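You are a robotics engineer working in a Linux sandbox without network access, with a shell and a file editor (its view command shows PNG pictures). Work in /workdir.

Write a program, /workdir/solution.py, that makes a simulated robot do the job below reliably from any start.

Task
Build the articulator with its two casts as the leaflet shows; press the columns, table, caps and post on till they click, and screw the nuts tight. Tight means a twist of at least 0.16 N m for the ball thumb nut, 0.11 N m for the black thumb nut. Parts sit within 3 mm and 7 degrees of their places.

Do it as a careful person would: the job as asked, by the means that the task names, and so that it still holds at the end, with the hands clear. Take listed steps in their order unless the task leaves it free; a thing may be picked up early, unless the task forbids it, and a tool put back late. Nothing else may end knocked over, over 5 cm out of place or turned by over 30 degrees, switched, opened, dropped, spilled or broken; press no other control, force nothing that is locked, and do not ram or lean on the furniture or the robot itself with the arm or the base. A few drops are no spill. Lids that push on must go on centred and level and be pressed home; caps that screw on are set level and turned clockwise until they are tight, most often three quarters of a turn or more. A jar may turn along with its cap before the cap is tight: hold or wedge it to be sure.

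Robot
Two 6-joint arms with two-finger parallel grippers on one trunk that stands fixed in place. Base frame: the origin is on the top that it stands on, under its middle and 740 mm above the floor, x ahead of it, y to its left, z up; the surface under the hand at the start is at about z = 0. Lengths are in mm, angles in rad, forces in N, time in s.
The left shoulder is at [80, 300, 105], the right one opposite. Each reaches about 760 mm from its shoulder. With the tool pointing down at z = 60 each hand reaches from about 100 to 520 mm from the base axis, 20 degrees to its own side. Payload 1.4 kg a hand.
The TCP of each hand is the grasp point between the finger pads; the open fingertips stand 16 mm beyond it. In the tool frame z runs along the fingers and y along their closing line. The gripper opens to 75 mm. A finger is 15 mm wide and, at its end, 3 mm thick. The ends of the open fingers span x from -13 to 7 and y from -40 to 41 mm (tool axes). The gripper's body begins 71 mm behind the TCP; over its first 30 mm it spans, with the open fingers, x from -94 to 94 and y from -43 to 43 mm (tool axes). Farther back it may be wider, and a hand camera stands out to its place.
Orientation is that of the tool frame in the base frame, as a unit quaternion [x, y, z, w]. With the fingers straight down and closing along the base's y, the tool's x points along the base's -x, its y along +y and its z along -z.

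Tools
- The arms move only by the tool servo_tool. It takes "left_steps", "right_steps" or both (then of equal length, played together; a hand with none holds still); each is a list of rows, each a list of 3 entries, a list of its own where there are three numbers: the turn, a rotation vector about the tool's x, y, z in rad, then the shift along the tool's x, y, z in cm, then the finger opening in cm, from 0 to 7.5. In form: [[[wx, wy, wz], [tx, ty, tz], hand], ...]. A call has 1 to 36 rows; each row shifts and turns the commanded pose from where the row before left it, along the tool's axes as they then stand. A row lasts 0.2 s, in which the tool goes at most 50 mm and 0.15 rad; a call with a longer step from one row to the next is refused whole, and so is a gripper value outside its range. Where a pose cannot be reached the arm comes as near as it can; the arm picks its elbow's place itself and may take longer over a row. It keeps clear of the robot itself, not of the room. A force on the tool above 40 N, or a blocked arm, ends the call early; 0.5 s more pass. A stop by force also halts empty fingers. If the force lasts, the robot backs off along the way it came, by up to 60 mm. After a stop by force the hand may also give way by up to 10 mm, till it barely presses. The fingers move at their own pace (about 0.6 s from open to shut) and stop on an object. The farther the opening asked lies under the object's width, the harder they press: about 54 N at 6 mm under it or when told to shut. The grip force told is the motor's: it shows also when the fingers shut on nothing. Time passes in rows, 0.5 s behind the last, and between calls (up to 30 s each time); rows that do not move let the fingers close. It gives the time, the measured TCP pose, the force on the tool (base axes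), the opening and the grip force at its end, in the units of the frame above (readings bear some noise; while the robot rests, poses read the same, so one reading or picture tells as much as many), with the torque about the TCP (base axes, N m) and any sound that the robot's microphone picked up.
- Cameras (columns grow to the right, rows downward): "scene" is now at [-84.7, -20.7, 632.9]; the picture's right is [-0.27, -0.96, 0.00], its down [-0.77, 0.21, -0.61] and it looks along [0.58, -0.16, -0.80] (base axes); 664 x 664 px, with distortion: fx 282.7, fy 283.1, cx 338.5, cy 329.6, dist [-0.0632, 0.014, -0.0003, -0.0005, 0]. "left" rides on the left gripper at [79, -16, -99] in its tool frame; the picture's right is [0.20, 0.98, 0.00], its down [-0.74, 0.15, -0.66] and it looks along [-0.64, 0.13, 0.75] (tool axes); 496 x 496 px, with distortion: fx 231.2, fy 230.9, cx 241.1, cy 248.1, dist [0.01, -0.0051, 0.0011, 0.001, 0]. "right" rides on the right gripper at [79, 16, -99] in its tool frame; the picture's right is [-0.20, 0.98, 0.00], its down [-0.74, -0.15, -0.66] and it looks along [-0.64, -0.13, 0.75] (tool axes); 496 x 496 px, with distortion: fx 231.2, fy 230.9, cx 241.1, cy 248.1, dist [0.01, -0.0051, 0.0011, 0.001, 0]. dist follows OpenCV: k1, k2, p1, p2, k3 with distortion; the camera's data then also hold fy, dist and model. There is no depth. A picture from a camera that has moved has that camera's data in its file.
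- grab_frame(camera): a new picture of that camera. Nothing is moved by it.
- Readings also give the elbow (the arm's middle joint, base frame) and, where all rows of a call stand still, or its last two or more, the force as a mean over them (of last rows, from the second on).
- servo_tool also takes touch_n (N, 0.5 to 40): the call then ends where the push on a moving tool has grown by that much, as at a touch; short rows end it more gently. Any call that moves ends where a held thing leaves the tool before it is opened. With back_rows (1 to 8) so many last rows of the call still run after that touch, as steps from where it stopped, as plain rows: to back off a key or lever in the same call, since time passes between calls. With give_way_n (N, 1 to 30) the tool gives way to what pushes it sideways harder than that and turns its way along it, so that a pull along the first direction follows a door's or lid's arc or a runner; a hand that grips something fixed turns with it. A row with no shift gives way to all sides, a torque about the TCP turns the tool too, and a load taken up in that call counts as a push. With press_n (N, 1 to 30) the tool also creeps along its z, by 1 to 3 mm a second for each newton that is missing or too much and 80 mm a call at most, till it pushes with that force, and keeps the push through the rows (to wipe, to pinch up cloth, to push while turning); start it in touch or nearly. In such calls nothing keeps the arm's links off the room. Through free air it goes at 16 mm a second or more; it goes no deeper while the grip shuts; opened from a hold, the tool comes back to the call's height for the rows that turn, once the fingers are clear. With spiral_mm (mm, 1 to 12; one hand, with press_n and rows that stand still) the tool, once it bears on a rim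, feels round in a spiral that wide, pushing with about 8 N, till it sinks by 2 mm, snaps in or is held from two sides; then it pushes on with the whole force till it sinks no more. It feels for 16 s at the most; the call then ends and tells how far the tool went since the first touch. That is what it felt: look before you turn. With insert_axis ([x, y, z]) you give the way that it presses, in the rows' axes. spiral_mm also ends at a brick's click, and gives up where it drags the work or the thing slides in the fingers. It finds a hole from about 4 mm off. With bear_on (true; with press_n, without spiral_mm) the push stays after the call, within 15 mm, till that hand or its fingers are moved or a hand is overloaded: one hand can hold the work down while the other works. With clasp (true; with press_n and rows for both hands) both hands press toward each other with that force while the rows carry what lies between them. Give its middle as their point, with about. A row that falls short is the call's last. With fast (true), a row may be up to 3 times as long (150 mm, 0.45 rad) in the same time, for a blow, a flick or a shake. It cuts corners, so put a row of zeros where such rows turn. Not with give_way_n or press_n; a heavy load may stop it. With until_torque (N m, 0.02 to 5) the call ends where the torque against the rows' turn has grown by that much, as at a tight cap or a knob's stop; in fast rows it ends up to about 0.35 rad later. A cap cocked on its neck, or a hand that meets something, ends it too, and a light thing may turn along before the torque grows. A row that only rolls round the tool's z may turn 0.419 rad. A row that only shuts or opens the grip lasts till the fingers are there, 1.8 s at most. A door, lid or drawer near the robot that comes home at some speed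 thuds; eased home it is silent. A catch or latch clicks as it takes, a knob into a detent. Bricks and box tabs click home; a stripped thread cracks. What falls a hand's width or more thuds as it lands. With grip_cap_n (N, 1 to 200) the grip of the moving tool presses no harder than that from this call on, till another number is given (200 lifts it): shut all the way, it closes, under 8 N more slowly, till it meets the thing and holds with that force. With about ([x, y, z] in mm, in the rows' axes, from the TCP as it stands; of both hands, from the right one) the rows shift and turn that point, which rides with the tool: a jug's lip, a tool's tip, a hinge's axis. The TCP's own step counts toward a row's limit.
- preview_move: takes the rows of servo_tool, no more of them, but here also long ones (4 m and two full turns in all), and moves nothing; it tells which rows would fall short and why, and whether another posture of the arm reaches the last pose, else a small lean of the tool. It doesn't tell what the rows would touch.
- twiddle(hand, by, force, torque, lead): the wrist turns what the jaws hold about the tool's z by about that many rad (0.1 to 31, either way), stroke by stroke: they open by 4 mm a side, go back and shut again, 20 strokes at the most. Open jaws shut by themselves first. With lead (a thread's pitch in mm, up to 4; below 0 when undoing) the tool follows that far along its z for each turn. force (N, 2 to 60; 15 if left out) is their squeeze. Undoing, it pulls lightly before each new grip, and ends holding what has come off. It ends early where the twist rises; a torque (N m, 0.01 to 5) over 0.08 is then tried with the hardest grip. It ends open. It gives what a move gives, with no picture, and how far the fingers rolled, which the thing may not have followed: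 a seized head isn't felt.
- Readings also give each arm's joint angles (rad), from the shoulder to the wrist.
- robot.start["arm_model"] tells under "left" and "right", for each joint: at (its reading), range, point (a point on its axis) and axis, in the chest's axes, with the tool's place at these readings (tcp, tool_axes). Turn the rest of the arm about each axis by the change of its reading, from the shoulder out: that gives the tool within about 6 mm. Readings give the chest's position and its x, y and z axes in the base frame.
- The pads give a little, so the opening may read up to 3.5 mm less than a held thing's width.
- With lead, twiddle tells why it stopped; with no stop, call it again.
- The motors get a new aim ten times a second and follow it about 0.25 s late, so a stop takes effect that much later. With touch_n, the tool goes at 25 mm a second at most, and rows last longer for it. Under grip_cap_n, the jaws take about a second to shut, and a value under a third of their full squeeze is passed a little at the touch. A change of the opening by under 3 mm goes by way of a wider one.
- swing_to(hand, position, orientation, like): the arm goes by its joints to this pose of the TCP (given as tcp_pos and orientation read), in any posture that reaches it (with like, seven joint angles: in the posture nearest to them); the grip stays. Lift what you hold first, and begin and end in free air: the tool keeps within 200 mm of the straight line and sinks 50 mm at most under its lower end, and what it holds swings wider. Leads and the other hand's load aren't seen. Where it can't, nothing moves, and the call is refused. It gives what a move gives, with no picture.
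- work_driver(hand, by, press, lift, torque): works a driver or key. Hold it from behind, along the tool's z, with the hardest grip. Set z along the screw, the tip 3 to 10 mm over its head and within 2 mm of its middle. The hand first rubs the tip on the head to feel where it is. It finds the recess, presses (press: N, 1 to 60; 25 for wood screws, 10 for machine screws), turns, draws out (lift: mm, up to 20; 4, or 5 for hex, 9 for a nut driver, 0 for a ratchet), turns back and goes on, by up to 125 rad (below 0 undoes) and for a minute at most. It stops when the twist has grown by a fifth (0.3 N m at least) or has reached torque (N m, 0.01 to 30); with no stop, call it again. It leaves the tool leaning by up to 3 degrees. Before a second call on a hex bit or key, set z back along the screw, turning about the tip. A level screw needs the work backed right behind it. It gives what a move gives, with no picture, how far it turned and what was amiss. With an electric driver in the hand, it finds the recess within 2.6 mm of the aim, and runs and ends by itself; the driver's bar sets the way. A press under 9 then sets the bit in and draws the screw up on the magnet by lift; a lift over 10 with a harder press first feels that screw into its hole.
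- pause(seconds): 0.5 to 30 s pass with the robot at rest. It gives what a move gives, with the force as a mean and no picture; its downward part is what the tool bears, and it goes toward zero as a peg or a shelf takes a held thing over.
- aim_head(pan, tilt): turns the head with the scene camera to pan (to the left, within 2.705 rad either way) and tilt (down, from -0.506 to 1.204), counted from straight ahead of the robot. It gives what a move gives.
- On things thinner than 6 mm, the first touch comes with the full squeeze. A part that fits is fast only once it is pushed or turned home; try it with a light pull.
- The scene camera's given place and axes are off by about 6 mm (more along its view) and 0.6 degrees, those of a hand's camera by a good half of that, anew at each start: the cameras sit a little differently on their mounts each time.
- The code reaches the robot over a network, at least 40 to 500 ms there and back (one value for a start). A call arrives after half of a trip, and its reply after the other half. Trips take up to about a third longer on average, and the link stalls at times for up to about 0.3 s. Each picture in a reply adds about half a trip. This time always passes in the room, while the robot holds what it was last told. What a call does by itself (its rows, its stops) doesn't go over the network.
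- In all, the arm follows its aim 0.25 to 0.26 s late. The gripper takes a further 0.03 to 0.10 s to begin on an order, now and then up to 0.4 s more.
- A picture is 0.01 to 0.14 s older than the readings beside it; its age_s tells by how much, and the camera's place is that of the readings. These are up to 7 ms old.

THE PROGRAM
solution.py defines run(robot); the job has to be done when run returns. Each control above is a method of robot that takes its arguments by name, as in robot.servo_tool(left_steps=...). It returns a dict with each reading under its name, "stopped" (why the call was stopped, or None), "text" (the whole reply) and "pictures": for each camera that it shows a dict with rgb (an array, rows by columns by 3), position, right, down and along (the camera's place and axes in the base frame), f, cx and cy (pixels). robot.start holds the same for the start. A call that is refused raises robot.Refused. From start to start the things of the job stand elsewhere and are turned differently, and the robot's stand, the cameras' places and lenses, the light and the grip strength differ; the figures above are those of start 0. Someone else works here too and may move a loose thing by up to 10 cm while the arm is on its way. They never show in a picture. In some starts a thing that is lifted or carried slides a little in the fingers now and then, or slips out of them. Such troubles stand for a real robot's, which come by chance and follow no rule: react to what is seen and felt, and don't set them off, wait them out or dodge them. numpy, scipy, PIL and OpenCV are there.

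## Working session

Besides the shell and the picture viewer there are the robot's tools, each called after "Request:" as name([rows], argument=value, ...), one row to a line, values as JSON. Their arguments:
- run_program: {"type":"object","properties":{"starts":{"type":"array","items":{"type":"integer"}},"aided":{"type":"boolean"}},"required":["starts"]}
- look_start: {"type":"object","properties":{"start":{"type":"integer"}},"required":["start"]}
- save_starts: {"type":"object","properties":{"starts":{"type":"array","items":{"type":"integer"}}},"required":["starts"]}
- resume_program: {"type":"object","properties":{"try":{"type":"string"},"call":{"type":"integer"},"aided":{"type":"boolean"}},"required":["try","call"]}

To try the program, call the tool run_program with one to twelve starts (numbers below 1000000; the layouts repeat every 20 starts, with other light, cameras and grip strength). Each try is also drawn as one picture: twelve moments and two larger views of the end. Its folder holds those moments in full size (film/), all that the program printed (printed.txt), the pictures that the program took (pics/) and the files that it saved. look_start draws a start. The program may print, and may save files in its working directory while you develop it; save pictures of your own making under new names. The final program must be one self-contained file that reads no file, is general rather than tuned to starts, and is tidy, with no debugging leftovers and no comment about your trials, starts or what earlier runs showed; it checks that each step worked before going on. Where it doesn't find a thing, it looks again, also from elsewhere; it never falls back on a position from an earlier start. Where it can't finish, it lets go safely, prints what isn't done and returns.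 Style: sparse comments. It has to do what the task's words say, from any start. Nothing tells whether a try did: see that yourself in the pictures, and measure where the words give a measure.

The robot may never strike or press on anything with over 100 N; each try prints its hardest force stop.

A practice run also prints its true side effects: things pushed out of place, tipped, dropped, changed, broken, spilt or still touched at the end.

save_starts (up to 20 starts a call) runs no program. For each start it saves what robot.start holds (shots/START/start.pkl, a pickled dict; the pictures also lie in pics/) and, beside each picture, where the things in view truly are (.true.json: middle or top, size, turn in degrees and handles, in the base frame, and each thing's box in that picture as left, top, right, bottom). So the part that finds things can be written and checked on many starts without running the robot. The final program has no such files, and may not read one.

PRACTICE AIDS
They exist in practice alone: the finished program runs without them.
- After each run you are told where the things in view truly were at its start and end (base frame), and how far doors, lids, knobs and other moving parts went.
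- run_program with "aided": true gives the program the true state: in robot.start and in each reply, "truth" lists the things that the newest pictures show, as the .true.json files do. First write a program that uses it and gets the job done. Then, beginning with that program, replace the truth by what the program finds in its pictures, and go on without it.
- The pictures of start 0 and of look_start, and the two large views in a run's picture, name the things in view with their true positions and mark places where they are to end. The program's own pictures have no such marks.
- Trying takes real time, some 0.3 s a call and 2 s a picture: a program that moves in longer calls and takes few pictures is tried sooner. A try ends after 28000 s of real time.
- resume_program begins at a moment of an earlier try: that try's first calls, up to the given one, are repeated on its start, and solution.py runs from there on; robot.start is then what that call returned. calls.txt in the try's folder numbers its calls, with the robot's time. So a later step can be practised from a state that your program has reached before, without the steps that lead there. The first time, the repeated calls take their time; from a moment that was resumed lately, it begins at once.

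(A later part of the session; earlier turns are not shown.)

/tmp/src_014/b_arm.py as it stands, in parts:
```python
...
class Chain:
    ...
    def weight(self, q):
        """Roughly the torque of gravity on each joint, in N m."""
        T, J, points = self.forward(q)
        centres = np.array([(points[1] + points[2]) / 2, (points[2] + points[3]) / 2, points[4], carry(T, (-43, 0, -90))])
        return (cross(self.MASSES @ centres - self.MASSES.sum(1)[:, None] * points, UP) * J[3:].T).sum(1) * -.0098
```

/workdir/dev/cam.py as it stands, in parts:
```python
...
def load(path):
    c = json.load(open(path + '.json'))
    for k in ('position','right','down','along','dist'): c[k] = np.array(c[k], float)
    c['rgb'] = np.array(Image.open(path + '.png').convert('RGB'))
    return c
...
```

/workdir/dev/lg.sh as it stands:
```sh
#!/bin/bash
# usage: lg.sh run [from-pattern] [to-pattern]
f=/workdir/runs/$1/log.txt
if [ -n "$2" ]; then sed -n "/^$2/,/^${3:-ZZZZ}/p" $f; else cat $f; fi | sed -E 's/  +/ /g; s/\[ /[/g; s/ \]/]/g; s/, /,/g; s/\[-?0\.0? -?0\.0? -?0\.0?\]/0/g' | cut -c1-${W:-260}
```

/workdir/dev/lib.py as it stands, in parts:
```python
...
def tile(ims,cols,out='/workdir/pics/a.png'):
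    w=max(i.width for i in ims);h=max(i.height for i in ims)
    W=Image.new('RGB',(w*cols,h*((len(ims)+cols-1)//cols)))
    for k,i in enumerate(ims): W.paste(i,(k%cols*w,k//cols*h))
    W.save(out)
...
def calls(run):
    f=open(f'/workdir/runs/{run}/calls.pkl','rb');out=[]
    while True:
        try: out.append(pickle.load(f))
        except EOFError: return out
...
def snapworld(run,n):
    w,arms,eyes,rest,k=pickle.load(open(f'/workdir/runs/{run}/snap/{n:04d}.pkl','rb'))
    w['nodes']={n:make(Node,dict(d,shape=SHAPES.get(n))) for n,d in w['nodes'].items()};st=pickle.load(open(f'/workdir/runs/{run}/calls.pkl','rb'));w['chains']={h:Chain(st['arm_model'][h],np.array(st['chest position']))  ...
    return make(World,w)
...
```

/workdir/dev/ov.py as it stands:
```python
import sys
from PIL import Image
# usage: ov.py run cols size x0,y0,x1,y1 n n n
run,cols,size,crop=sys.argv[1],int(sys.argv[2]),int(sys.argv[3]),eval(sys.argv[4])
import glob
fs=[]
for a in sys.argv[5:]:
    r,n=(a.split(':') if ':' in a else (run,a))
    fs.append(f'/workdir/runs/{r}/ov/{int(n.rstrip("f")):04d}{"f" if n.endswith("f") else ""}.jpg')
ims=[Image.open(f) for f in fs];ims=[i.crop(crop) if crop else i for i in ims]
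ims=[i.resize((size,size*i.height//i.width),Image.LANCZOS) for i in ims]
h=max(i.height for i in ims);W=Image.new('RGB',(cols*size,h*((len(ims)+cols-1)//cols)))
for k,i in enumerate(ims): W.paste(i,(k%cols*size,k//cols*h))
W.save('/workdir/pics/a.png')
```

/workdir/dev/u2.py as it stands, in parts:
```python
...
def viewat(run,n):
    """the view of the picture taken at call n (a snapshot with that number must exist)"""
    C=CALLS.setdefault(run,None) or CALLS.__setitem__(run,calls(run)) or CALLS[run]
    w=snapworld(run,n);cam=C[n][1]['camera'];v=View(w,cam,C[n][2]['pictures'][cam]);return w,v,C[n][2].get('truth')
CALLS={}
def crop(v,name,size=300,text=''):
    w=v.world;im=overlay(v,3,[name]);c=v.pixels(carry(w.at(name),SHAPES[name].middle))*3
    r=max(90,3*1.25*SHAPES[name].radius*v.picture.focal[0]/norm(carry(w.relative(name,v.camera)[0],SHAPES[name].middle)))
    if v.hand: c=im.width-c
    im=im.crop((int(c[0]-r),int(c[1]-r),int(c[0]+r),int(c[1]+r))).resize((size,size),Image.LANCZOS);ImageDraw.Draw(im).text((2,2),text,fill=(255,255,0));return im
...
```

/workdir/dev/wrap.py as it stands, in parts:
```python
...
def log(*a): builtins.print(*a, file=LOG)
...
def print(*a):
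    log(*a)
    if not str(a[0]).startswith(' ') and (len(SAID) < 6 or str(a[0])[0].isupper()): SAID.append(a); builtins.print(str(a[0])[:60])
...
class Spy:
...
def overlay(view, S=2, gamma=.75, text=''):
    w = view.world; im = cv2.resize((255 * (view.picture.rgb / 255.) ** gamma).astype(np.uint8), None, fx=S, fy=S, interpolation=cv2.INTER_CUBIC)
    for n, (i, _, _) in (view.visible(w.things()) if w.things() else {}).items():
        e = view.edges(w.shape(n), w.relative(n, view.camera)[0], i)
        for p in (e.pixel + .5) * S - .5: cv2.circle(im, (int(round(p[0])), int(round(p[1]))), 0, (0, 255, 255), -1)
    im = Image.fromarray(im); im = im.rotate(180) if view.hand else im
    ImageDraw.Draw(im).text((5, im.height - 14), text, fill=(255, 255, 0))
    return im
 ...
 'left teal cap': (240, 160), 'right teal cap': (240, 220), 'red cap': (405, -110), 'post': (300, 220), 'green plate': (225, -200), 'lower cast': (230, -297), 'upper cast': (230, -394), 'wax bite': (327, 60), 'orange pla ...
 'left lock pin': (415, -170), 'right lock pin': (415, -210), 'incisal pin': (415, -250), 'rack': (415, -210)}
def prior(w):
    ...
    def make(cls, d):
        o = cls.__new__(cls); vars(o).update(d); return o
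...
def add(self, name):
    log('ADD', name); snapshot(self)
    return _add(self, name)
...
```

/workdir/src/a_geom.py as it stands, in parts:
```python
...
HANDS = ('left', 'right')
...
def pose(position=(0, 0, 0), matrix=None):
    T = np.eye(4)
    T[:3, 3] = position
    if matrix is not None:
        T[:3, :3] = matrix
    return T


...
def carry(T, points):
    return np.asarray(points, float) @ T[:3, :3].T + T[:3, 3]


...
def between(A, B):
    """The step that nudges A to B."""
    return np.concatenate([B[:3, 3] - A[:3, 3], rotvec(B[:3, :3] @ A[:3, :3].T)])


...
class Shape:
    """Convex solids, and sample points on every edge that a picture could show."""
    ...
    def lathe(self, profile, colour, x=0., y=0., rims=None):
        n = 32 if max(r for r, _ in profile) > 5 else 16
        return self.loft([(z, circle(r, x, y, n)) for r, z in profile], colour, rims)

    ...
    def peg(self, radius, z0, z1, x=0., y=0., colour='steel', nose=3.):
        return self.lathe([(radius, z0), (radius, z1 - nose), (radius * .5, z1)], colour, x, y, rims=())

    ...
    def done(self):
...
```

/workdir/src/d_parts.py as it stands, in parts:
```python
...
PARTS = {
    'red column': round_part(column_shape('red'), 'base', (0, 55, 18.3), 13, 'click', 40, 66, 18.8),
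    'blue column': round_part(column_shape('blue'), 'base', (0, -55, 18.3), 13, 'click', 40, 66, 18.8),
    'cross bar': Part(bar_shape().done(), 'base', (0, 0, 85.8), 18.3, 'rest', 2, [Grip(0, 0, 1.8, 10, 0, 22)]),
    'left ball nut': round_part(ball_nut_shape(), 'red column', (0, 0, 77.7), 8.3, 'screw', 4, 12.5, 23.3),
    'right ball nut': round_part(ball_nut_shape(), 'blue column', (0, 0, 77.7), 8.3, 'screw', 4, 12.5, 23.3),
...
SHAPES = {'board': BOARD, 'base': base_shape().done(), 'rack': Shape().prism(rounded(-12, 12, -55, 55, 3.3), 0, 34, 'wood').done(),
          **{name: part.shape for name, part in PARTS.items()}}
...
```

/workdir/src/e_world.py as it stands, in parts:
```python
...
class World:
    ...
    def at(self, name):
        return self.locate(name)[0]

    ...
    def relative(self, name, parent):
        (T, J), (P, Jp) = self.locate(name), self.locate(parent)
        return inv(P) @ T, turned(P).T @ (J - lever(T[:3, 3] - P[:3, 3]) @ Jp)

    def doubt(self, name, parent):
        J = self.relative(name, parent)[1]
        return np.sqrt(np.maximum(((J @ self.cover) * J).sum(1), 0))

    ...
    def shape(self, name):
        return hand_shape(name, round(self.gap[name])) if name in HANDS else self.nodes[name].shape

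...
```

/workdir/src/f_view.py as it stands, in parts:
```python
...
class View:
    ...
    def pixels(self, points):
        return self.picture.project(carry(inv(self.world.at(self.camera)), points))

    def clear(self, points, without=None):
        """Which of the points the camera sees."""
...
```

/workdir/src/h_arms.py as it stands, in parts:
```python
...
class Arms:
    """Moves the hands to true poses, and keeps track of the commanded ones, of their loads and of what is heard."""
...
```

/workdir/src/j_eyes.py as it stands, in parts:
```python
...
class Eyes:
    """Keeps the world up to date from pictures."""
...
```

```bash
cd /workdir; cat dev/u2.py; python3 dev/ov.py 016_start22 2 700 "(250,250,750,750)" 517 519 502 506
```

```text
exec(open('/workdir/dev/lib.py').read())
def viewat(run,n):
    """the view of the picture taken at call n (a snapshot with that number must exist)"""
    C=CALLS.setdefault(run,None) or CALLS.__setitem__(run,calls(run)) or CALLS[run]
    w=snapworld(run,n);cam=C[n][1]['camera'];v=View(w,cam,C[n][2]['pictures'][cam]);return w,v,C[n][2].get('truth')
CALLS={}
def crop(v,name,size=300,text=''):
    w=v.world;im=overlay(v,3,[name]);c=v.pixels(carry(w.at(name),SHAPES[name].middle))*3
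    r=max(90,3*1.25*SHAPES[name].radius*v.picture.focal[0]/norm(carry(w.relative(name,v.camera)[0],SHAPES[name].middle)))
    if v.hand: c=im.width-c
    im=im.crop((int(c[0]-r),int(c[1]-r),int(c[0]+r),int(c[1]+r))).resize((size,size),Image.LANCZOS);ImageDraw.Draw(im).text((2,2),text,fill=(255,255,0));return im
if __name__=='__main__':
    ims=[]
    for run,n,name in [('015_start12',96,'red column'),('015_start12',96,'left teal cap'),('015_start11',91,'upper frame'),('015_start19',73,'upper cast'),('015_start17',89,'green plate')]:
        w,v,truth=viewat(run,n);t=time.process_time();h=Hunt(v,name,np.random.default_rng(0));t1=time.process_time()
        for free in (False,True):
            G=h.guesses(rests(name),free);t2=time.process_time();print(name,free,len(G),round(t1-t,2),round(t2-t1,2));t1=t2
            for T in (G+G+G)[:3]:
                w.put(name,'board',T,np.zeros(6));ims.append(crop(v,name,text=f'{name} {free}'))
    tile(ims,6)
```

View /workdir/pics/a.png

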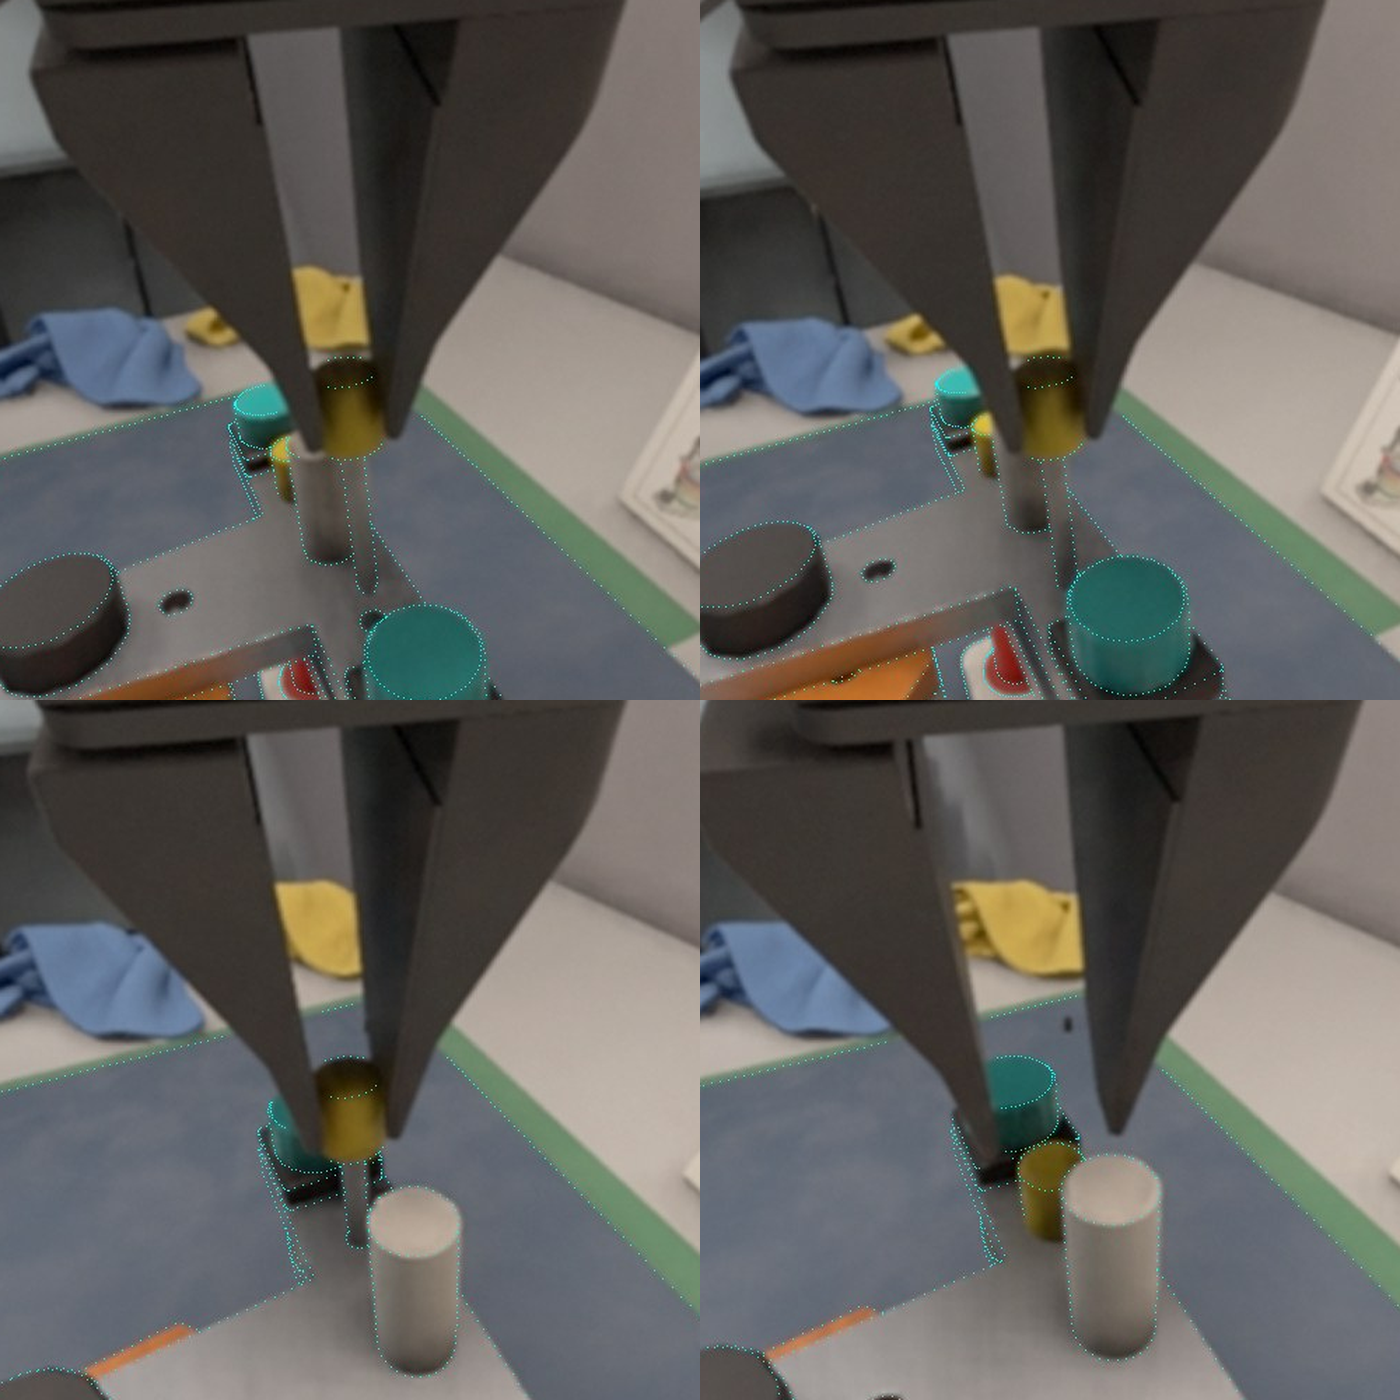

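```bash
cd /workdir; python3 - <<'E'
import json,glob
f=sorted(glob.glob('shots/0/**/*scene*.true.json',recursive=True))[0]
d=json.load(open(f))
for t in (d if isinstance(d,list) else d.get('things',d)):
    if 'pin' in str(t.get('name')) or 'rack' in str(t.get('name')): print({k:v for k,v in t.items() if k!='box'})
E
for r in 21 22 23; do echo $r; grep -B0 -A3 -E "^  ends \[ *-11[3-7].* -9" runs/016_start$r/log.txt | grep SNAP | tr '\n' ' '; done
cat > /tmp/p1.py <<'E'
exec(open('/workdir/dev/u2.py').read().split("if __name__")[0])
ims=[]
for run,n,name in eval(sys.argv[1]):
    w,v,_=viewat(run,n);P=PARTS[name]
    w.nodes[name].local=pose(P.seat);w.located={}
    im=overlay(v,6,[name]);c=im.width-v.pixels(carry(w.at(name),(0,0,SHAPES[name].high[2]-22)))*6
    ims.append(im.crop((int(c[0]-170),int(c[1]-300),int(c[0]+170),int(c[1]+300))))
tile(ims,4)
E
```

```text
{'name': 'pink wax bite', 'centre': [327.0, 60.0, 14.0], 'size': [63.0, 46.0, 11.0], 'yaw': -90.0, 'tilt': 0, 'foot_top_z': [8.0, 19.0]}
{'name': 'yellow lock pin', 'centre': [415.0, -170.0, 37.0], 'size': [14.0, 14.0, 57.0], 'yaw': -90.0, 'tilt': 0, 'foot_top_z': [8.0, 65.0]}
{'name': 'yellow lock pin', 'centre': [415.0, -210.0, 37.0], 'size': [14.0, 14.0, 57.0], 'yaw': -90.0, 'tilt': 0, 'foot_top_z': [8.0, 65.0]}
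{'name': 'incisal pin', 'centre': [415.0, -250.0, 73.0], 'size': [14.0, 14.0, 130.0], 'yaw': -90.0, 'tilt': 0, 'foot_top_z': [8.0, 138.0]}
21
SNAP 443 SNAP 463 SNAP 483 SNAP 502 SNAP 521 SNAP 540 SNAP 561 22
SNAP 427 SNAP 448 SNAP 475 23
SNAP 438 SNAP 494 SNAP 513 SNAP 532 
```

```bash
cd /workdir; python3 /tmp/p1.py "[('016_start21',443,'incisal pin'),('016_start21',463,'incisal pin'),('016_start22',427,'incisal pin'),('016_start23',438,'incisal pin'),('016_start23',494,'incisal pin'),('016_start21',521,'incisal pin'),('016_start22',506,'left lock pin'),('016_start23',455,'left lock pin')]" || ls runs/016_start23/snap | tr '\n' ' '
```

```text
(no output)
```

View /workdir/pics/a.png

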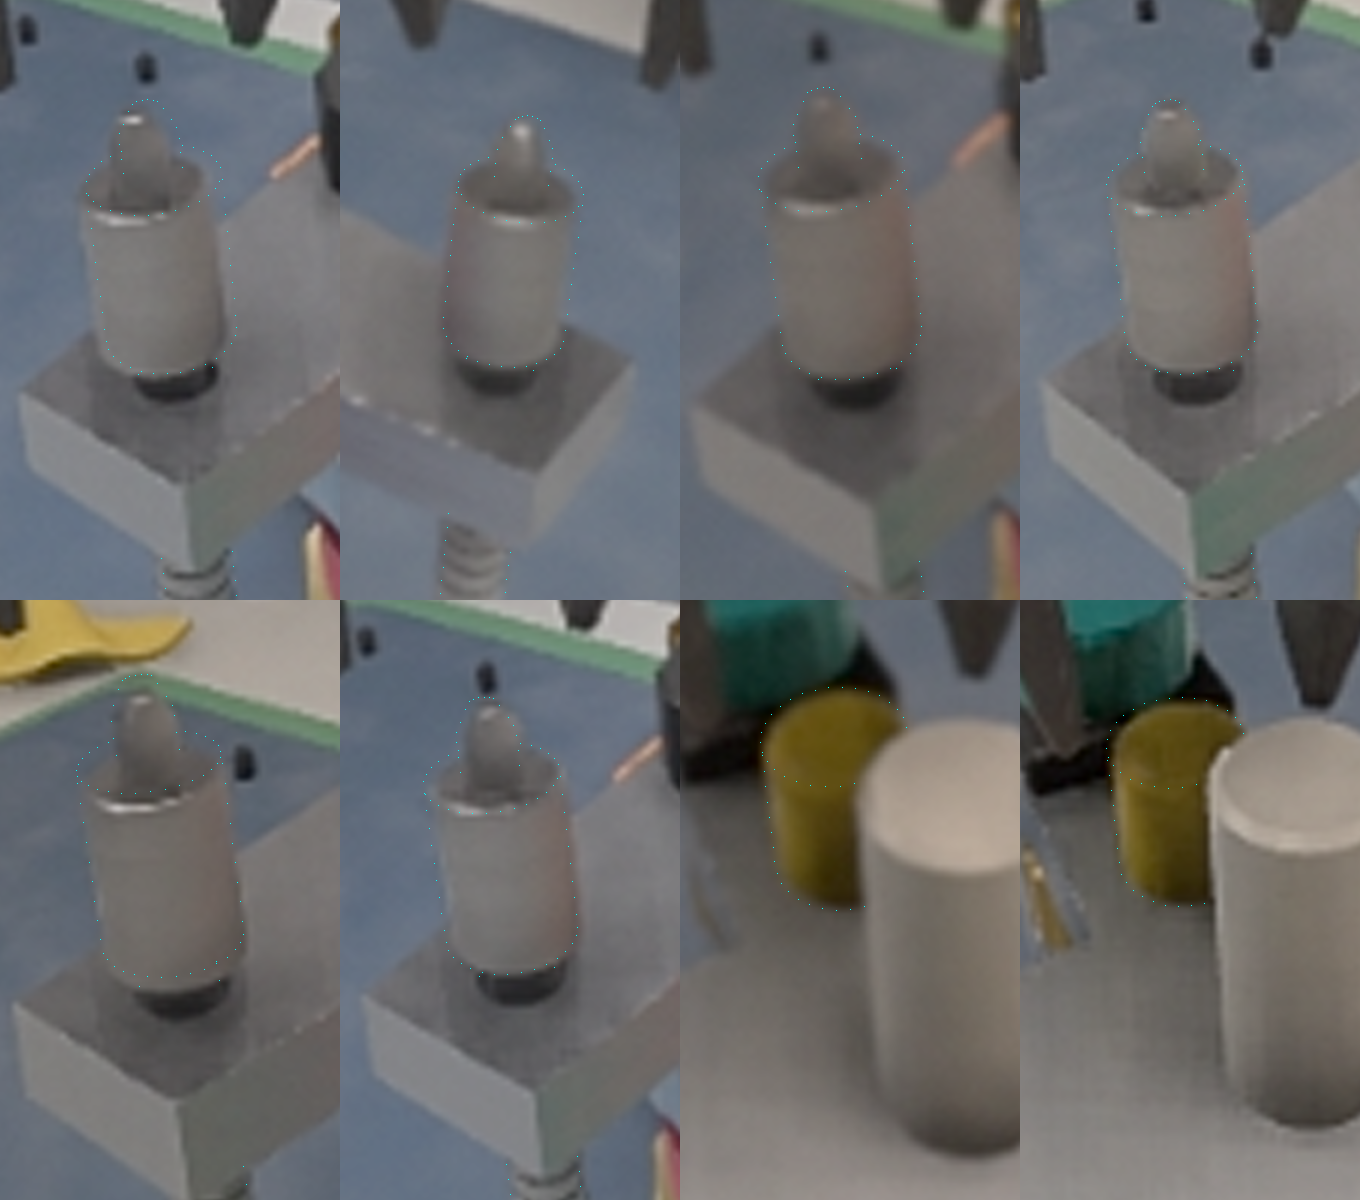

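```bash
cd /workdir; cat > dev/rp.py <<'E'
exec(open('/workdir/dev/u2.py').read().split("if __name__")[0])
class Done(BaseException): pass
class Tape:
    class Refused(Exception): pass
    def __init__(s,run,n,upto=1e9):
        s.C=CALLS.get(run) or CALLS.setdefault(run,calls(run));s.start,s.n,s.upto=s.C[0],n,upto
    def __getattr__(s,name):
        def call(**k):
            s.n+=1
            if s.n>s.upto or s.n>=len(s.C) or s.C[s.n][0]!=name: raise Done
            return s.C[s.n][2]
        return call
def jobat(run,n,upto=1e9):
    r=Tape(run,n,upto);w=snapworld(run,n);_,arms,eyes,rest,_=pickle.load(open(f'/workdir/runs/{run}/snap/{n:04d}.pkl','rb'))
    A=Arms(r,w);vars(A).update(arms);E=Eyes(r,w,A);vars(E).update(eyes);J=make(Job,dict(rest,world=w,arms=A,eyes=E));J.tape=r
    return J
def snaps(run,name):
    L=open(f'/workdir/runs/{run}/log.txt').read().split('\n')
    return [int(L[i+1].split()[1]) for i,l in enumerate(L) if l=='ADD '+name]
def replay(run,n,name,upto=1e9):
    J=jobat(run,n,upto)
    try: J.add(name)
    except (Trouble,Defeat) as e: print('  !',e)
    except Done: print('  (tape ends at',J.tape.n,')')
    return J
def reshape(name,shape):
    SHAPES[name]=shape.done();PARTS[name]=PARTS[name]._replace(shape=SHAPES[name])
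E
cat > /tmp/p2.py <<'E'
exec(open('/workdir/dev/rp.py').read())
def head(s,r,c,z0,z1,col): return s.lathe([(r-c,z0),(r,z0+c),(r,z1-c),(r-c,z1)],col,rims=(3,) )
for r,c in eval(sys.argv[1]):
    print('=====',r,c)
    for n in ('left lock pin','right lock pin'): reshape(n,head(Shape(),r,c,41,57,'yellow').lathe([(1.2, 0), (2.4, 3), (2.4, 41)], 'steel', rims=()))
    reshape('incisal pin',head(Shape().lathe([(1.5, 0), (3.9, 6), (3.9, 104)], 'steel', rims=()),r,c,104,122,'steel').peg(2.9,122,130))
    for run,name in eval(sys.argv[2]):
        for n in snaps(run,name)[:1]:
            print(run,n,name);replay(run,n,name)
E
(python3 /tmp/p2.py "[(6.9,.7)]" "[('016_start22','incisal pin'),('016_start22','left lock pin'),('016_start22','right lock pin')]" > /tmp/o1 &  python3 /tmp/p2.py "[(6.9,.7)]" "[('016_start21','incisal pin'),('016_start23','incisal pin'),('016_start23','left lock pin')]" > /tmp/o2; wait); cat /tmp/o1 /tmp/o2
```

```text
===== 6.9 0.7
016_start22 408 incisal pin
  off [-0.77  0.57 -1.92] [ 0.64 -0.31 -0.  ] in hand [ 55.83  -0.15 107.97]
  seen [ 1.39  1.57 88.21] [ 0.93 -0.43 -0.  ]
  seen [ 1.87  1.13 33.34] [ 0.81 -0.27 -0.  ]
  seen [ 0.78  1.09 -1.56] [ 0.65 -0.4  -0.  ]
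  ends [-117.31    1.34  -90.12] [  -0.76   -0.07 -150.51]
016_start22 489 left lock pin
  off [-1.2  -0.99 -0.12] [ 0.65  0.54 -0.  ] in hand [13.41  0.16 58.83]
  seen [-0.02  0.29 29.39] [ 1.48 -0.22  0.  ]
  seen [ 0.65  1.21 -0.42] [ 1.96 -0.41  0.01]
  ends [  0.68  28.96 -30.68] [   1.56    2.55 -149.87]
016_start22 506 right lock pin
  off [0.17 1.15 0.68] [ 1.52 -0.29 -0.01] in hand [19.37 -0.1  57.07]
  seen [-2.43 -1.39 40.6 ] [ 3.3  -0.49 -0.01]
  off [-2.43 -2.9   2.48] [2.42 0.25 0.  ] in hand [19.2  -0.21 57.24]
  off [-2.24 -3.38 -7.56] [ 2.8  -0.14 -0.  ] in hand [19.22 -0.24 57.25]
  off [-0.37 -0.86  1.26] [2.64 0.04 0.  ] in hand [19.01 -0.29 57.36]
  seen [-2.04 -2.58 40.25] [ 3.12 -1.04 -0.02]
  off [-2.05 -3.27  1.26] [2.31 0.41 0.01] in hand [18.98 -0.36 57.58]
  off [-0.37 -1.52 -5.35] [ 7.64 -1.67 -0.01] in hand [16.78 -0.38 55.9 ]
  off [-1.18 -3.24  1.34] [ 0.61  0.44 -0.  ] in hand [18.51 -0.4  56.63]
  seen [-1.87 -3.43 47.89] [ 1.28  0.08 -0.  ]
  off [-0.88 -1.59 -7.3 ] [ 2.86 -0.67 -0.01] in hand [18.98 -0.41 56.97]
  (tape ends at 539 )
===== 6.9 0.7
016_start21 424 incisal pin
  off [-0.84  0.33  0.13] [ 0.3 -0.2 -0. ] in hand [ 56.99  -0.18 107.  ]
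  seen [ 0.99  1.71 87.05] [ 0.4  -0.55 -0.  ]
  seen [ 1.18  1.29 33.1 ] [ 0.38 -0.66 -0.  ]
  seen [ 1.76  1.54 -1.2 ] [ 0.5  -0.77 -0.  ]
  ends [-116.1     1.66  -90.  ] [   0.9    -0.47 -150.19]
016_start23 419 incisal pin
  off [-0.54 -2.48  0.21] [ 0.28 -0.34 -0.  ] in hand [ 56.78  -0.4  107.88]
  seen [ 0.67  0.91 88.03] [ 0.42 -0.32 -0.  ]
  seen [ 0.6   1.12 34.33] [ 0.51 -0.53 -0.  ]
  seen [ 0.71  0.7  -1.02] [ 0.72 -0.74 -0.  ]
  ends [-117.18    1.08  -89.14] [   0.07    0.15 -120.03]
016_start23 438 left lock pin
  off [-0.99  0.22 -1.5 ] [ 0.08  0.31 -0.  ] in hand [12.25 -0.25 58.88]
  seen [-0.08  0.77 28.54] [ 0.41 -0.03 -0.  ]
  seen [ 1.    1.19 -0.52] [ 1.61 -0.55  0.01]
  ends [  0.82  29.08 -31.05] [   1.36    2.26 -150.2 ]
```

```bash
cd /workdir; cat > /tmp/p2.py <<'E'
exec(open('/workdir/dev/rp.py').read())
import builtins
def head(s,r,c,z0,z1,col,cb): return s.lathe([(r-cb,z0),(r,z0+cb),(r,z1-c),(r-c,z1)],col,rims=(3,) )
OUT=[]
def print(*a):
    if a[0] in('  seen','  ends'): OUT.append(str(np.round(a[1]-(np.array(PARTS[name].seat) if a[0]=='  ends' else 0),1)).replace('  ',' '))
    if a[0]=='  seen' and len(OUT)==1: OUT.append('tilt'+str(np.round(a[2][:2],1)))
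for r,c,cb,s in eval(sys.argv[1]):
    builtins.print('=====',r,c,cb,s)
    for n in ('left lock pin','right lock pin'): reshape(n,head(Shape(),r,c,41,57,'yellow',cb).lathe([(1.2, 0), (s-1.5, 3), (s-1.5, 41)], 'steel', rims=()))
    reshape('incisal pin',head(Shape().lathe([(1.5, 0), (s, 6), (s, 104)], 'steel', rims=()),r,c,104,122,'steel',cb).peg(2.9,122,130))
    for run,name in eval(sys.argv[2]):
        for n in snaps(run,name)[:1]:
            OUT.clear();replay(run,n,name,519 if name.startswith('right') else 1e9);builtins.print(run[-2:],name[:7],*OUT)
E
L="[('016_start22','incisal pin'),('016_start21','incisal pin'),('016_start23','incisal pin'),('016_start22','left lock pin'),('016_start23','left lock pin'),('016_start22','right lock pin')]"
(python3 /tmp/p2.py "[(6.8,.7,.7,3.8),(6.8,.7,.05,3.8)]" "$L" > /tmp/o1 &  python3 /tmp/p2.py "[(6.9,1.,.4,3.8),(6.7,.7,.4,3.7)]" "$L" > /tmp/o2; wait); cat /tmp/o1 /tmp/o2
```

```text
===== 6.8 0.7 0.7 3.8
22 incisal [ 1.4 1.6 88.2] tilt[ 1.  -0.5] [ 1.9 1.1 33.3] [ 2.1 2.7 -1.6] [ 2.1 2.9 -1.3]
21 incisal [ 0.9 1.6 87.1] tilt[ 0.4 -0.6] [ 1.1 1.2 33.1] [ 1.7 1.5 -1.2] [ 1.8 1.5 -1.3]
23 incisal [ 0.6 0.9 88. ] tilt[ 0.5 -0.3] [ 0.5 1. 34.3] [ 0.6 0.5 -0.9] [ 0.5 0.8 -0.5]
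22 left lo [ 0.  0.8 29.6] tilt[ 2.3 -0.3] [ 0.7 1.7 -0. ] [0.7 1.3 0.6]
23 left lo [-0.2 0.7 28.7] tilt[0.5 0. ] [ 0.9 1.2 -0.5] [0.7 1.1 0.1]
22 right l [-2.5 -1.5 40.7] tilt[ 3.4 -0.5]
===== 6.8 0.7 0.05 3.8
22 incisal [ 1.5 1.6 88.2] tilt[ 1.  -0.5] [ 1.9 1.1 33.3] [ 2.4 3. -1.5] [ 2.2 2.9 -1.6]
21 incisal [ 1.  1.7 87.1] tilt[ 0.4 -0.6] [ 1.1 1.2 33.1] [ 1.7 1.5 -1.2] [ 1.8 1.6 -1.4]
23 incisal [ 0.7 0.9 88. ] tilt[ 0.3 -0.2] [ 0.5 1. 34.3] [ 0.6 0.6 -1.1] [ 0.7 1.1 -0.6]
22 left lo [ 0.1 0.8 29.2] tilt[ 1.7 -0.2] [ 0.7 1.6 -0.6] [ 0.7 1.6 -0.4]
23 left lo [-1.4 -5.8 28.8] tilt[-8.2  1.6]
22 right l
===== 6.9 1.0 0.4 3.8
22 incisal [ 1.5 1.6 88.2] tilt[ 0.9 -0.4] [ 1.9 1.1 33.3] [ 0.8 1. -1.6] [ 0.6 1.3 -1.4]
21 incisal [ 0.9 1.6 87.1] tilt[ 0.4 -0.5] [ 1.3 1.3 33.1] [ 1.8 1.5 -1.1] [ 1.8 1.5 -1.2]
23 incisal [ 0.6 0.9 87.9] tilt[ 0.3 -0.2] [ 0.5 1. 34.3] [ 0.6 0.6 -1. ] [ 0.6 1. -0.4]
22 left lo [ 0.3 1.7 29.6] tilt[ 3.  -0.5] [ 0.9 2.4 -0.5] [ 0.8 1.9 -0.1]
23 left lo [-0.1 1.2 28.7] tilt[ 0.8 -0. ] [ 1.9 5.7 24.2]
22 right l
===== 6.7 0.7 0.4 3.7
22 incisal [ 1.5 1.5 88.2] tilt[ 0.9 -0.5] [ 2.  1.1 33.3] [ 2.2 2.6 -1.6] [ 1.6 2.4 -1.4]
21 incisal [ 0.9 1.6 87.1] tilt[ 0.4 -0.5] [ 1.  1.1 33.1] [ 1.6 1.4 -1.2] [ 1.7 1.3 -1. ]
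23 incisal [ 0.5 0.8 88. ] tilt[ 0.4 -0.3] [ 0.4 0.9 34.3] [ 0.5 0.4 -1. ] [ 0.5 0.8 -0.1]
22 left lo [ 0.1 0.7 29.6] tilt[ 2.3 -0.3] [0.6 1.4 0. ] [0.5 1.1 0.7]
23 left lo [-0.3 0.7 28.7] tilt[0.4 0.1] [-0. -4.1 6. ] [ 1.3 -2.4 24.8] [ 132.1 -147.1 -58.5]
22 right l [-2.4 -1.3 40.7] tilt[ 3.3 -0.6]
```

```bash
cd /workdir; W=200 dev/lg.sh 016_start20 | awk '/^7[6-9] |^8[0-6] /' ; python3 dev/ov.py 016_start20 3 460 None 78 80 82; W=200 dev/lg.sh 016_start22 "ADD right ball nut" "ADD green" | tail -42 | grep -v LOOK | cut -c1-200
```

```text
76 LOOK left 1.0s all 0.87 {'left ball nut': [0.87,232.91,0.69,0.67]}
77 t205 l=7rows [-8.8 2.1 -38.] [-0. -0.01 0.] g32 -> [304.5,-54.7,172.6] F [-4.8,8.8,-5.1] M [-0.18,-0.14,0.01] gap 31.8 0.0
78 LOOK left 1.0s all 0.88 {'left ball nut': [0.78,258.59,0.84,0.87]}
79 t212 l=18rows [-4.1 -15.8 -14.1] [-0.14 0.02 -2.02] g37 -> [301.5,-49.7,184.9] F [4.9,-5.2,1.8] M [-0.19,-0.2,-0.05] gap 38.1 0.1
80 LOOK left 0.6s all 0.89 {'left ball nut': [0.81,217.52,0.81,0.83]}
81 t214 l=4rows [-2.3 7. 43.] [-0.07 -0.02 -0.01] g37 -> [295.2,-41.4,145.2] F [2.6,-3.6,10.9] M [0.12,-0.08,-0.01] gap 38.0 0.0
82 LOOK left 0.5s all 0.87 {}
83 t217 l=5rows [3. -8.2 11.1] [0.02 -0.01 0.] g37 -> [294.8,-42.4,142.3] F [-2.1,7.4,19.4] M [0.13,-0.22,0.04] gap 37.4 0.0
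84 t224 l=17rows [-3.7 -14.5 1.4] [0.11 -0.01 3.93] g0 fast=True grip_cap_n=25.2 -> [303.6,-56.7,144.5] F [-7.1,3.5,22.0] M [0.14,0.3,0.13] gap 8.3 26.6
85 t228 l=18rows [7. 3.6 5.6] [-0.06 0.01 -3.93] g33 fast=True -> [316.2,-44.4,120.6] F [7.8,-3.1,2.9] M [0.14,-0.21,-0.13] gap 33.7 0.1
86 LOOK left 0.7s all 0.79 {'red column': [0.49,38.46,1.0,0.18],'left ball nut': [0.69,339.81,0.76,0.83]}
169 t438 r=17rows [0.5 -3.5 1.2] [0.01 -0.01 3.93] g0 fast=True grip_cap_n=25.2 -> [308.5,-133.0,129.7] F [3.5,1.2,8.2] M [-0.16,-0.05,0.12] gap 22.6 22.8
170 t443 r=18rows [-1.3 4.4 -0.2] [-0.01 0.01 -3.93] g33 fast=True -> [306.6,-131.4,127.7] F [3.6,2.5,2.2] M [0.02,0.07,-0.04] gap 32.6 0.1
 stroke 15 [0.27 -0.36 1.6] twist 0.035 25.200000000000003 base [5.18 1.] -0.11
172 t449 r=17rows [2.6 -4. 1.2] [0.02 -0. 3.93] g0 fast=True grip_cap_n=25.2 -> [309.1,-134.2,129.0] F [2.4,1.9,7.9] M [-0.07,-0.18,0.09] gap 22.3 22.0
173 t453 r=18rows [-1.2 4.5 -0.8] [-0.01 0.01 -3.93] g33 fast=True -> [307.3,-130.1,127.2] F [3.2,2.8,1.6] M [-0.01,0.0,-0.08] gap 32.8 0.1
 stroke 15 [0.27 -0.34 1.04] twist 0.0050000000000000044 25.200000000000003 base [5.21 0.98] -0.13
175 t459 r=17rows [2.8 -2.5 1.5] [0.02 -0.01 3.93] g0 fast=True grip_cap_n=25.2 -> [308.5,-133.8,125.2] F [5.6,2.0,2.8] M [-0.09,0.12,0.22] gap 23.4 25.8
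176 t463 r=18rows [-1.2 4.5 -1.1] [-0.01 0.01 -3.93] g33 fast=True -> [307.3,-131.5,126.2] F [2.0,3.7,0.8] M [0.05,0.0,-0.06] gap 33.3 0.1
 stroke 15 [0.27 -0.32 0.58] twist 0.135 25.200000000000003 base [5.2 0.92] -0.15
178 t467 r=6rows [0.8 -0.3 2.9] [0. 0. 1.05] g0 fast=True grip_cap_n=25.2 -> [308.6,-133.0,123.8] F [-0.7,-0.6,-0.7] M [0.07,0.08,0.26] gap 22.7 20.9
179 t469 r=7rows [-1. 0.8 -3.] [-0. -0. -1.05] g33 fast=True -> [308.1,-132.0,126.5] F [3.6,3.3,2.7] M [0.02,0.01,-0.06] gap 32.9 0.0
 stroke 4 [0.26 -0.29 0.63] twist 0.17500000000000002 25.200000000000003 base [5.24 0.96] -0.15
181 t473 r=6rows [-0.1 -0.4 2.7] [0.01 -0. 1.05] g0 fast=True grip_cap_n=30.2 -> [308.1,-131.8,123.5] F [-3.3,-1.3,0.5] M [-0.06,-0.12,0.22] gap 22.7 28.2
182 t475 r=7rows [-1. 0.8 -2.5] [-0. -0. -1.05] g33 fast=True -> [305.4,-130.9,125.2] F [2.0,1.8,-0.6] M [0.03,-0.01,-0.08] gap 33.8 0.1
 stroke 4 [0.25 -0.27 0.65] twist 0.135 30.200000000000003 base [5.17 0.96] -0.11
184 t479 r=6rows [2.8 -0.8 2.6] [-0. -0. 1.05] g0 fast=True grip_cap_n=35.2 -> [308.3,-132.0,124.0] F [-5.2,-3.7,-1.3] M [-0.01,-0.18,0.23] gap 23.0 31.3
185 t481 r=7rows [-1.1 0.8 -3.8] [-0. -0. -1.05] g33 fast=True -> [307.6,-132.7,127.5] F [-2.9,-2.2,-3.3] M [-0.03,-0.04,-0.06] gap 33.8 0.0
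 stroke 4 [0.26 -0.24 0.72] twist 0.14500000000000002 35.2 base [5.25 0.95] -0.13
187 t484 r=6rows [0.1 -1.2 2.5] [0. 0. 1.05] g0 fast=True grip_cap_n=40.2 -> [308.1,-131.1,125.4] F [-3.6,-4.5,-0.1] M [0.07,-0.12,0.18] gap 23.0 33.6
188 t486 r=7rows [-0.9 0.9 -1.3] [-0. -0. -1.05] g33 fast=True -> [307.5,-130.9,125.5] F [2.5,2.6,1.0] M [-0.02,-0.02,-0.08] gap 33.9 0.1
 stroke 4 [0.27 -0.22 0.8] twist 0.095 40.2 base [5.21 0.87] -0.14
190 t490 r=6rows [1.1 0.4 2.8] [0. 0. 1.05] g0 fast=True grip_cap_n=45.2 -> [308.4,-131.4,123.8] F [-3.1,-2.3,-0.2] M [0.03,0.09,0.19] gap 22.9 40.0
191 t492 r=7rows [-1.1 0.8 -3.8] [-0. -0. -1.05] g33 fast=True -> [307.0,-131.6,126.5] F [3.2,4.4,1.4] M [-0.04,0.03,-0.07] gap 33.9 0.2
 stroke 4 [0.28 -0.2 0.85] twist 0.10500000000000001 45.2 base [5.18 0.98] -0.13
193 t495 r=6rows [1.2 -0.5 2.9] [0. 0. 1.05] g0 fast=True grip_cap_n=50.2 -> [308.3,-131.4,124.7] F [-3.4,-2.7,-0.3] M [-0.01,0.04,0.24] gap 22.8 46.4
194 t497 r=7rows [-1. 0.8 -2.9] [-0. -0. -1.05] g33 fast=True -> [306.3,-131.3,126.9] F [-1.1,-1.0,-1.6] M [-0.03,-0.03,-0.09] gap 32.8 0.0
 stroke 4 [0.28 -0.18 0.84] twist 0.155 50.2 base [5.21 0.95] -0.14
196 t501 r=6rows [2. -0.6 2.8] [0. -0. 1.05] g0 fast=True grip_cap_n=55 -> [309.0,-132.1,125.0] F [-6.2,-3.7,0.6] M [-0.01,-0.14,0.61] gap 22.9 59.7
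197 t503 r=7rows [-1. 0.8 -2.4] [-0. -0. -1.05] g33 fast=True -> [308.0,-132.3,126.0] F [3.1,3.2,1.8] M [0.01,0.07,-0.05] gap 33.8 0.1
 stroke 4 [0.28 -0.16 0.83] twist 0.525 55 base [5.21 0.94] -0.18
199 t506 r=5rows [-0.6 -1. -37.2] 0 g33 -> [308.4,-134.6,163.0] F [-4.6,-2.0,-3.4] M [0.04,-0.05,-0.01] gap 33.8 0.2
ADD green plate
```

View /workdir/pics/a.png

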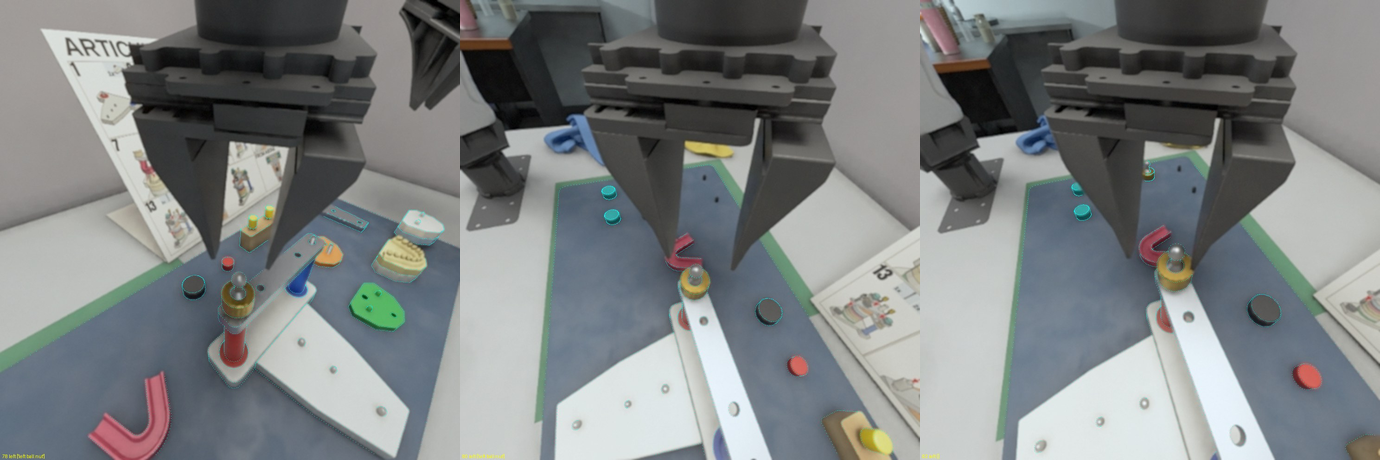

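```bash
cd /workdir; cat > /tmp/p3.py <<'E'
exec(open('/workdir/dev/rp.py').read())
_l=Eyes.look
def look(self,cam,*a):
    w=self.world
    if cam not in HANDS: return _l(self,cam,*a)
    B=w.relative(cam,'board')[0];d=w.doubt(cam,'base');v=_l(self,cam,*a);A=w.relative(cam,'board')[0];s=between(B,A)
    print(self.robot.n,cam,'q',w.q[cam],'jump',s[:3].round(1),np.degrees(s[3:]).round(1),'doubt',d[:3].round(1),'je',np.degrees(w.joint_errors[cam][0]).round(1),np.degrees(w.joint_errors[cam][2]).round(1), 'w4',w.chains[cam].weight(w.q[cam])[3:5].round(2))
    return v
Eyes.look=look
run=sys.argv[1]
for n,name,upto in eval(sys.argv[2]): replay(run,n,name,upto)
E
grep -A1 "^ADD" runs/016_start20/log.txt | grep -v "^--" | paste - - | head; python3 /tmp/p3.py 016_start20 "[(snaps(run,'left ball nut')[0],'left ball nut',999),(78,'left ball nut',92)]" | cut -c1-230
```

```text
ADD red column	SNAP 17
ADD blue column	SNAP 32
ADD cross bar	SNAP 46
ADD left ball nut	SNAP 62
ADD left ball nut	SNAP 78
ADD left ball nut	SNAP 96
ADD left ball nut	SNAP 106
ADD left ball nut	SNAP 163
ADD left ball nut	SNAP 166
ADD left ball nut	SNAP 176
65 left q [0.47 0.21 1.79 0.91 1.64 0.3 ] jump [-1.2 -1.  -1.1] [-0.1  0.  -0. ] doubt [1.2 1.  1. ] je [-0.7  0.2  0.3  5.2 -1.2  1.9] [ 0.1 -0.   0.  -0.  -0.1 -0. ] w4 [ 0.69 -0.04]
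67 left q [0.48 0.24 1.89 0.78 1.64 0.3 ] jump [0.1 0.9 0.2] [ 0.  -0.2  0.2] doubt [1.  0.7 0.7] je [-0.7  0.2  0.5  5.  -1.3  1.9] [-0.1 -0.1  0.  -0.  -0.  -0. ] w4 [ 0.7  -0.04]
72 left q [ 0.98  0.6   0.88  1.42  1.59 -0.03] jump [-1.3  0.7 -1.2] [ 0.1  0.2 -0. ] doubt [1.  1.  1.1] je [-0.7  0.2  0.5  5.1 -1.3  1.9] [-0.   0.   0.1  0.1  0.   0.1] w4 [ 0.72 -0.01]
74 left q [ 0.98  0.6   0.95  1.36  1.59 -0.04] jump [-0.3  0.4  0.1] [-0.  -0.1  0. ] doubt [0.6 0.6 0.6] je [-0.7  0.2  0.5  5.1 -1.4  1.9] [-0.   0.   0.1  0.1  0.   0. ] w4 [ 0.71 -0.01]
  off [-0.55 -0.33  0.02] [ 0.29  0.12 -0.  ] in hand [ 1.08  0.04 21.11]
76 left q [ 0.98  0.56  1.04  1.28  1.59 -0.04] jump [-1.2 -0.3  0.8] [-0.1  0.  -0.2] doubt [0.9 0.8 0.7] je [-0.7  0.2  0.5  5.1 -1.3  1.9] [ 0.1 -0.1  0.   0.1  0.  -0. ] w4 [ 0.73 -0.01]
  seen [-0.06  0.02  6.28] [-0.09 -0.14  0.  ]
78 left q [ 0.98  0.62  0.8   1.44  1.59 -0.04] jump [-0.3 -0.   0.3] [-0.2 -0.1 -0.1] doubt [0.8 0.8 0.9] je [-0.7  0.2  0.4  5.1 -1.3  1.9] [ 0.1 -0.   0.   0.   0.1 -0. ] w4 [ 0.78 -0.01]
  ends [-0.12 -0.09 84.15] [   0.1    -0.2  -165.14]
  range left 16
80 left q [0.87 0.43 1.08 1.47 1.58 1.87] jump [-0.2 -1.3 -0.7] [ 0.1 -0.1 -0.2] doubt [1.  0.9 1.1] je [-0.7  0.3  0.4  5.1 -1.3  1.9] [ 0.1  0.1  0.  -0.2  0.1 -0. ] w4 [0.59 0.  ]
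82 left q [0.87 0.44 1.22 1.41 1.57 1.87] jump [-0.6  0.4  1.3] [-0.   0.2  0.1] doubt [0.7 0.7 0.8] je [-0.7  0.3  0.4  5.1 -1.3  1.9] [ 0.1 -0.1 -0.1  0.1 -0.   0. ] w4 [0.44 0.01]
86 left q [0.87 0.49 1.23 1.34 1.67 1.87] jump [-0.6  2.5 -0.9] [0.5 0.5 0.3] doubt [1.9 1.4 1.1] je [-0.7  0.2  0.4  5.2 -1.3  1.9] [-0.2  0.   0.   0.2  0.2 -0. ] w4 [ 0.45 -0.05]
  stroke 15 [-0.1  -0.14  5.55] twist 0.04000000000000001 25.200000000000003 base [ 6.11 -0.7 ] -0.89
89 left q [0.87 0.47 1.21 1.36 1.57 1.88] jump [-0.2 -0.9 -0.4] [-0.1  0.2 -0. ] doubt [1.6 1.2 0.8] je [-0.7  0.2  0.4  5.2 -1.4  1.9] [-0.1  0.1  0.   0.1  0.  -0. ] w4 [0.49 0.01]
  stroke 0 [-0.12 -0.13  5.67] twist -0.15 25.200000000000003 base [ 6.32 -0.86] -1.08
92 left q [0.86 0.45 1.23 1.25 1.62 1.88] jump [3.3 1.7 0.3] [ 0.2 -0.2  0.5] doubt [1.7 1.5 1.2] je [-0.7  0.2  0.5  5.2 -1.3  1.9] [-0.3  0.  -0.1 -0.3  0.4 -0. ] w4 [ 0.67 -0.02]
  stroke 15 [-0.13 -0.13  5.05] twist -0.07 25.200000000000003 base [ 6.16 -1.36] -2.54
  (tape ends at 93 )
```

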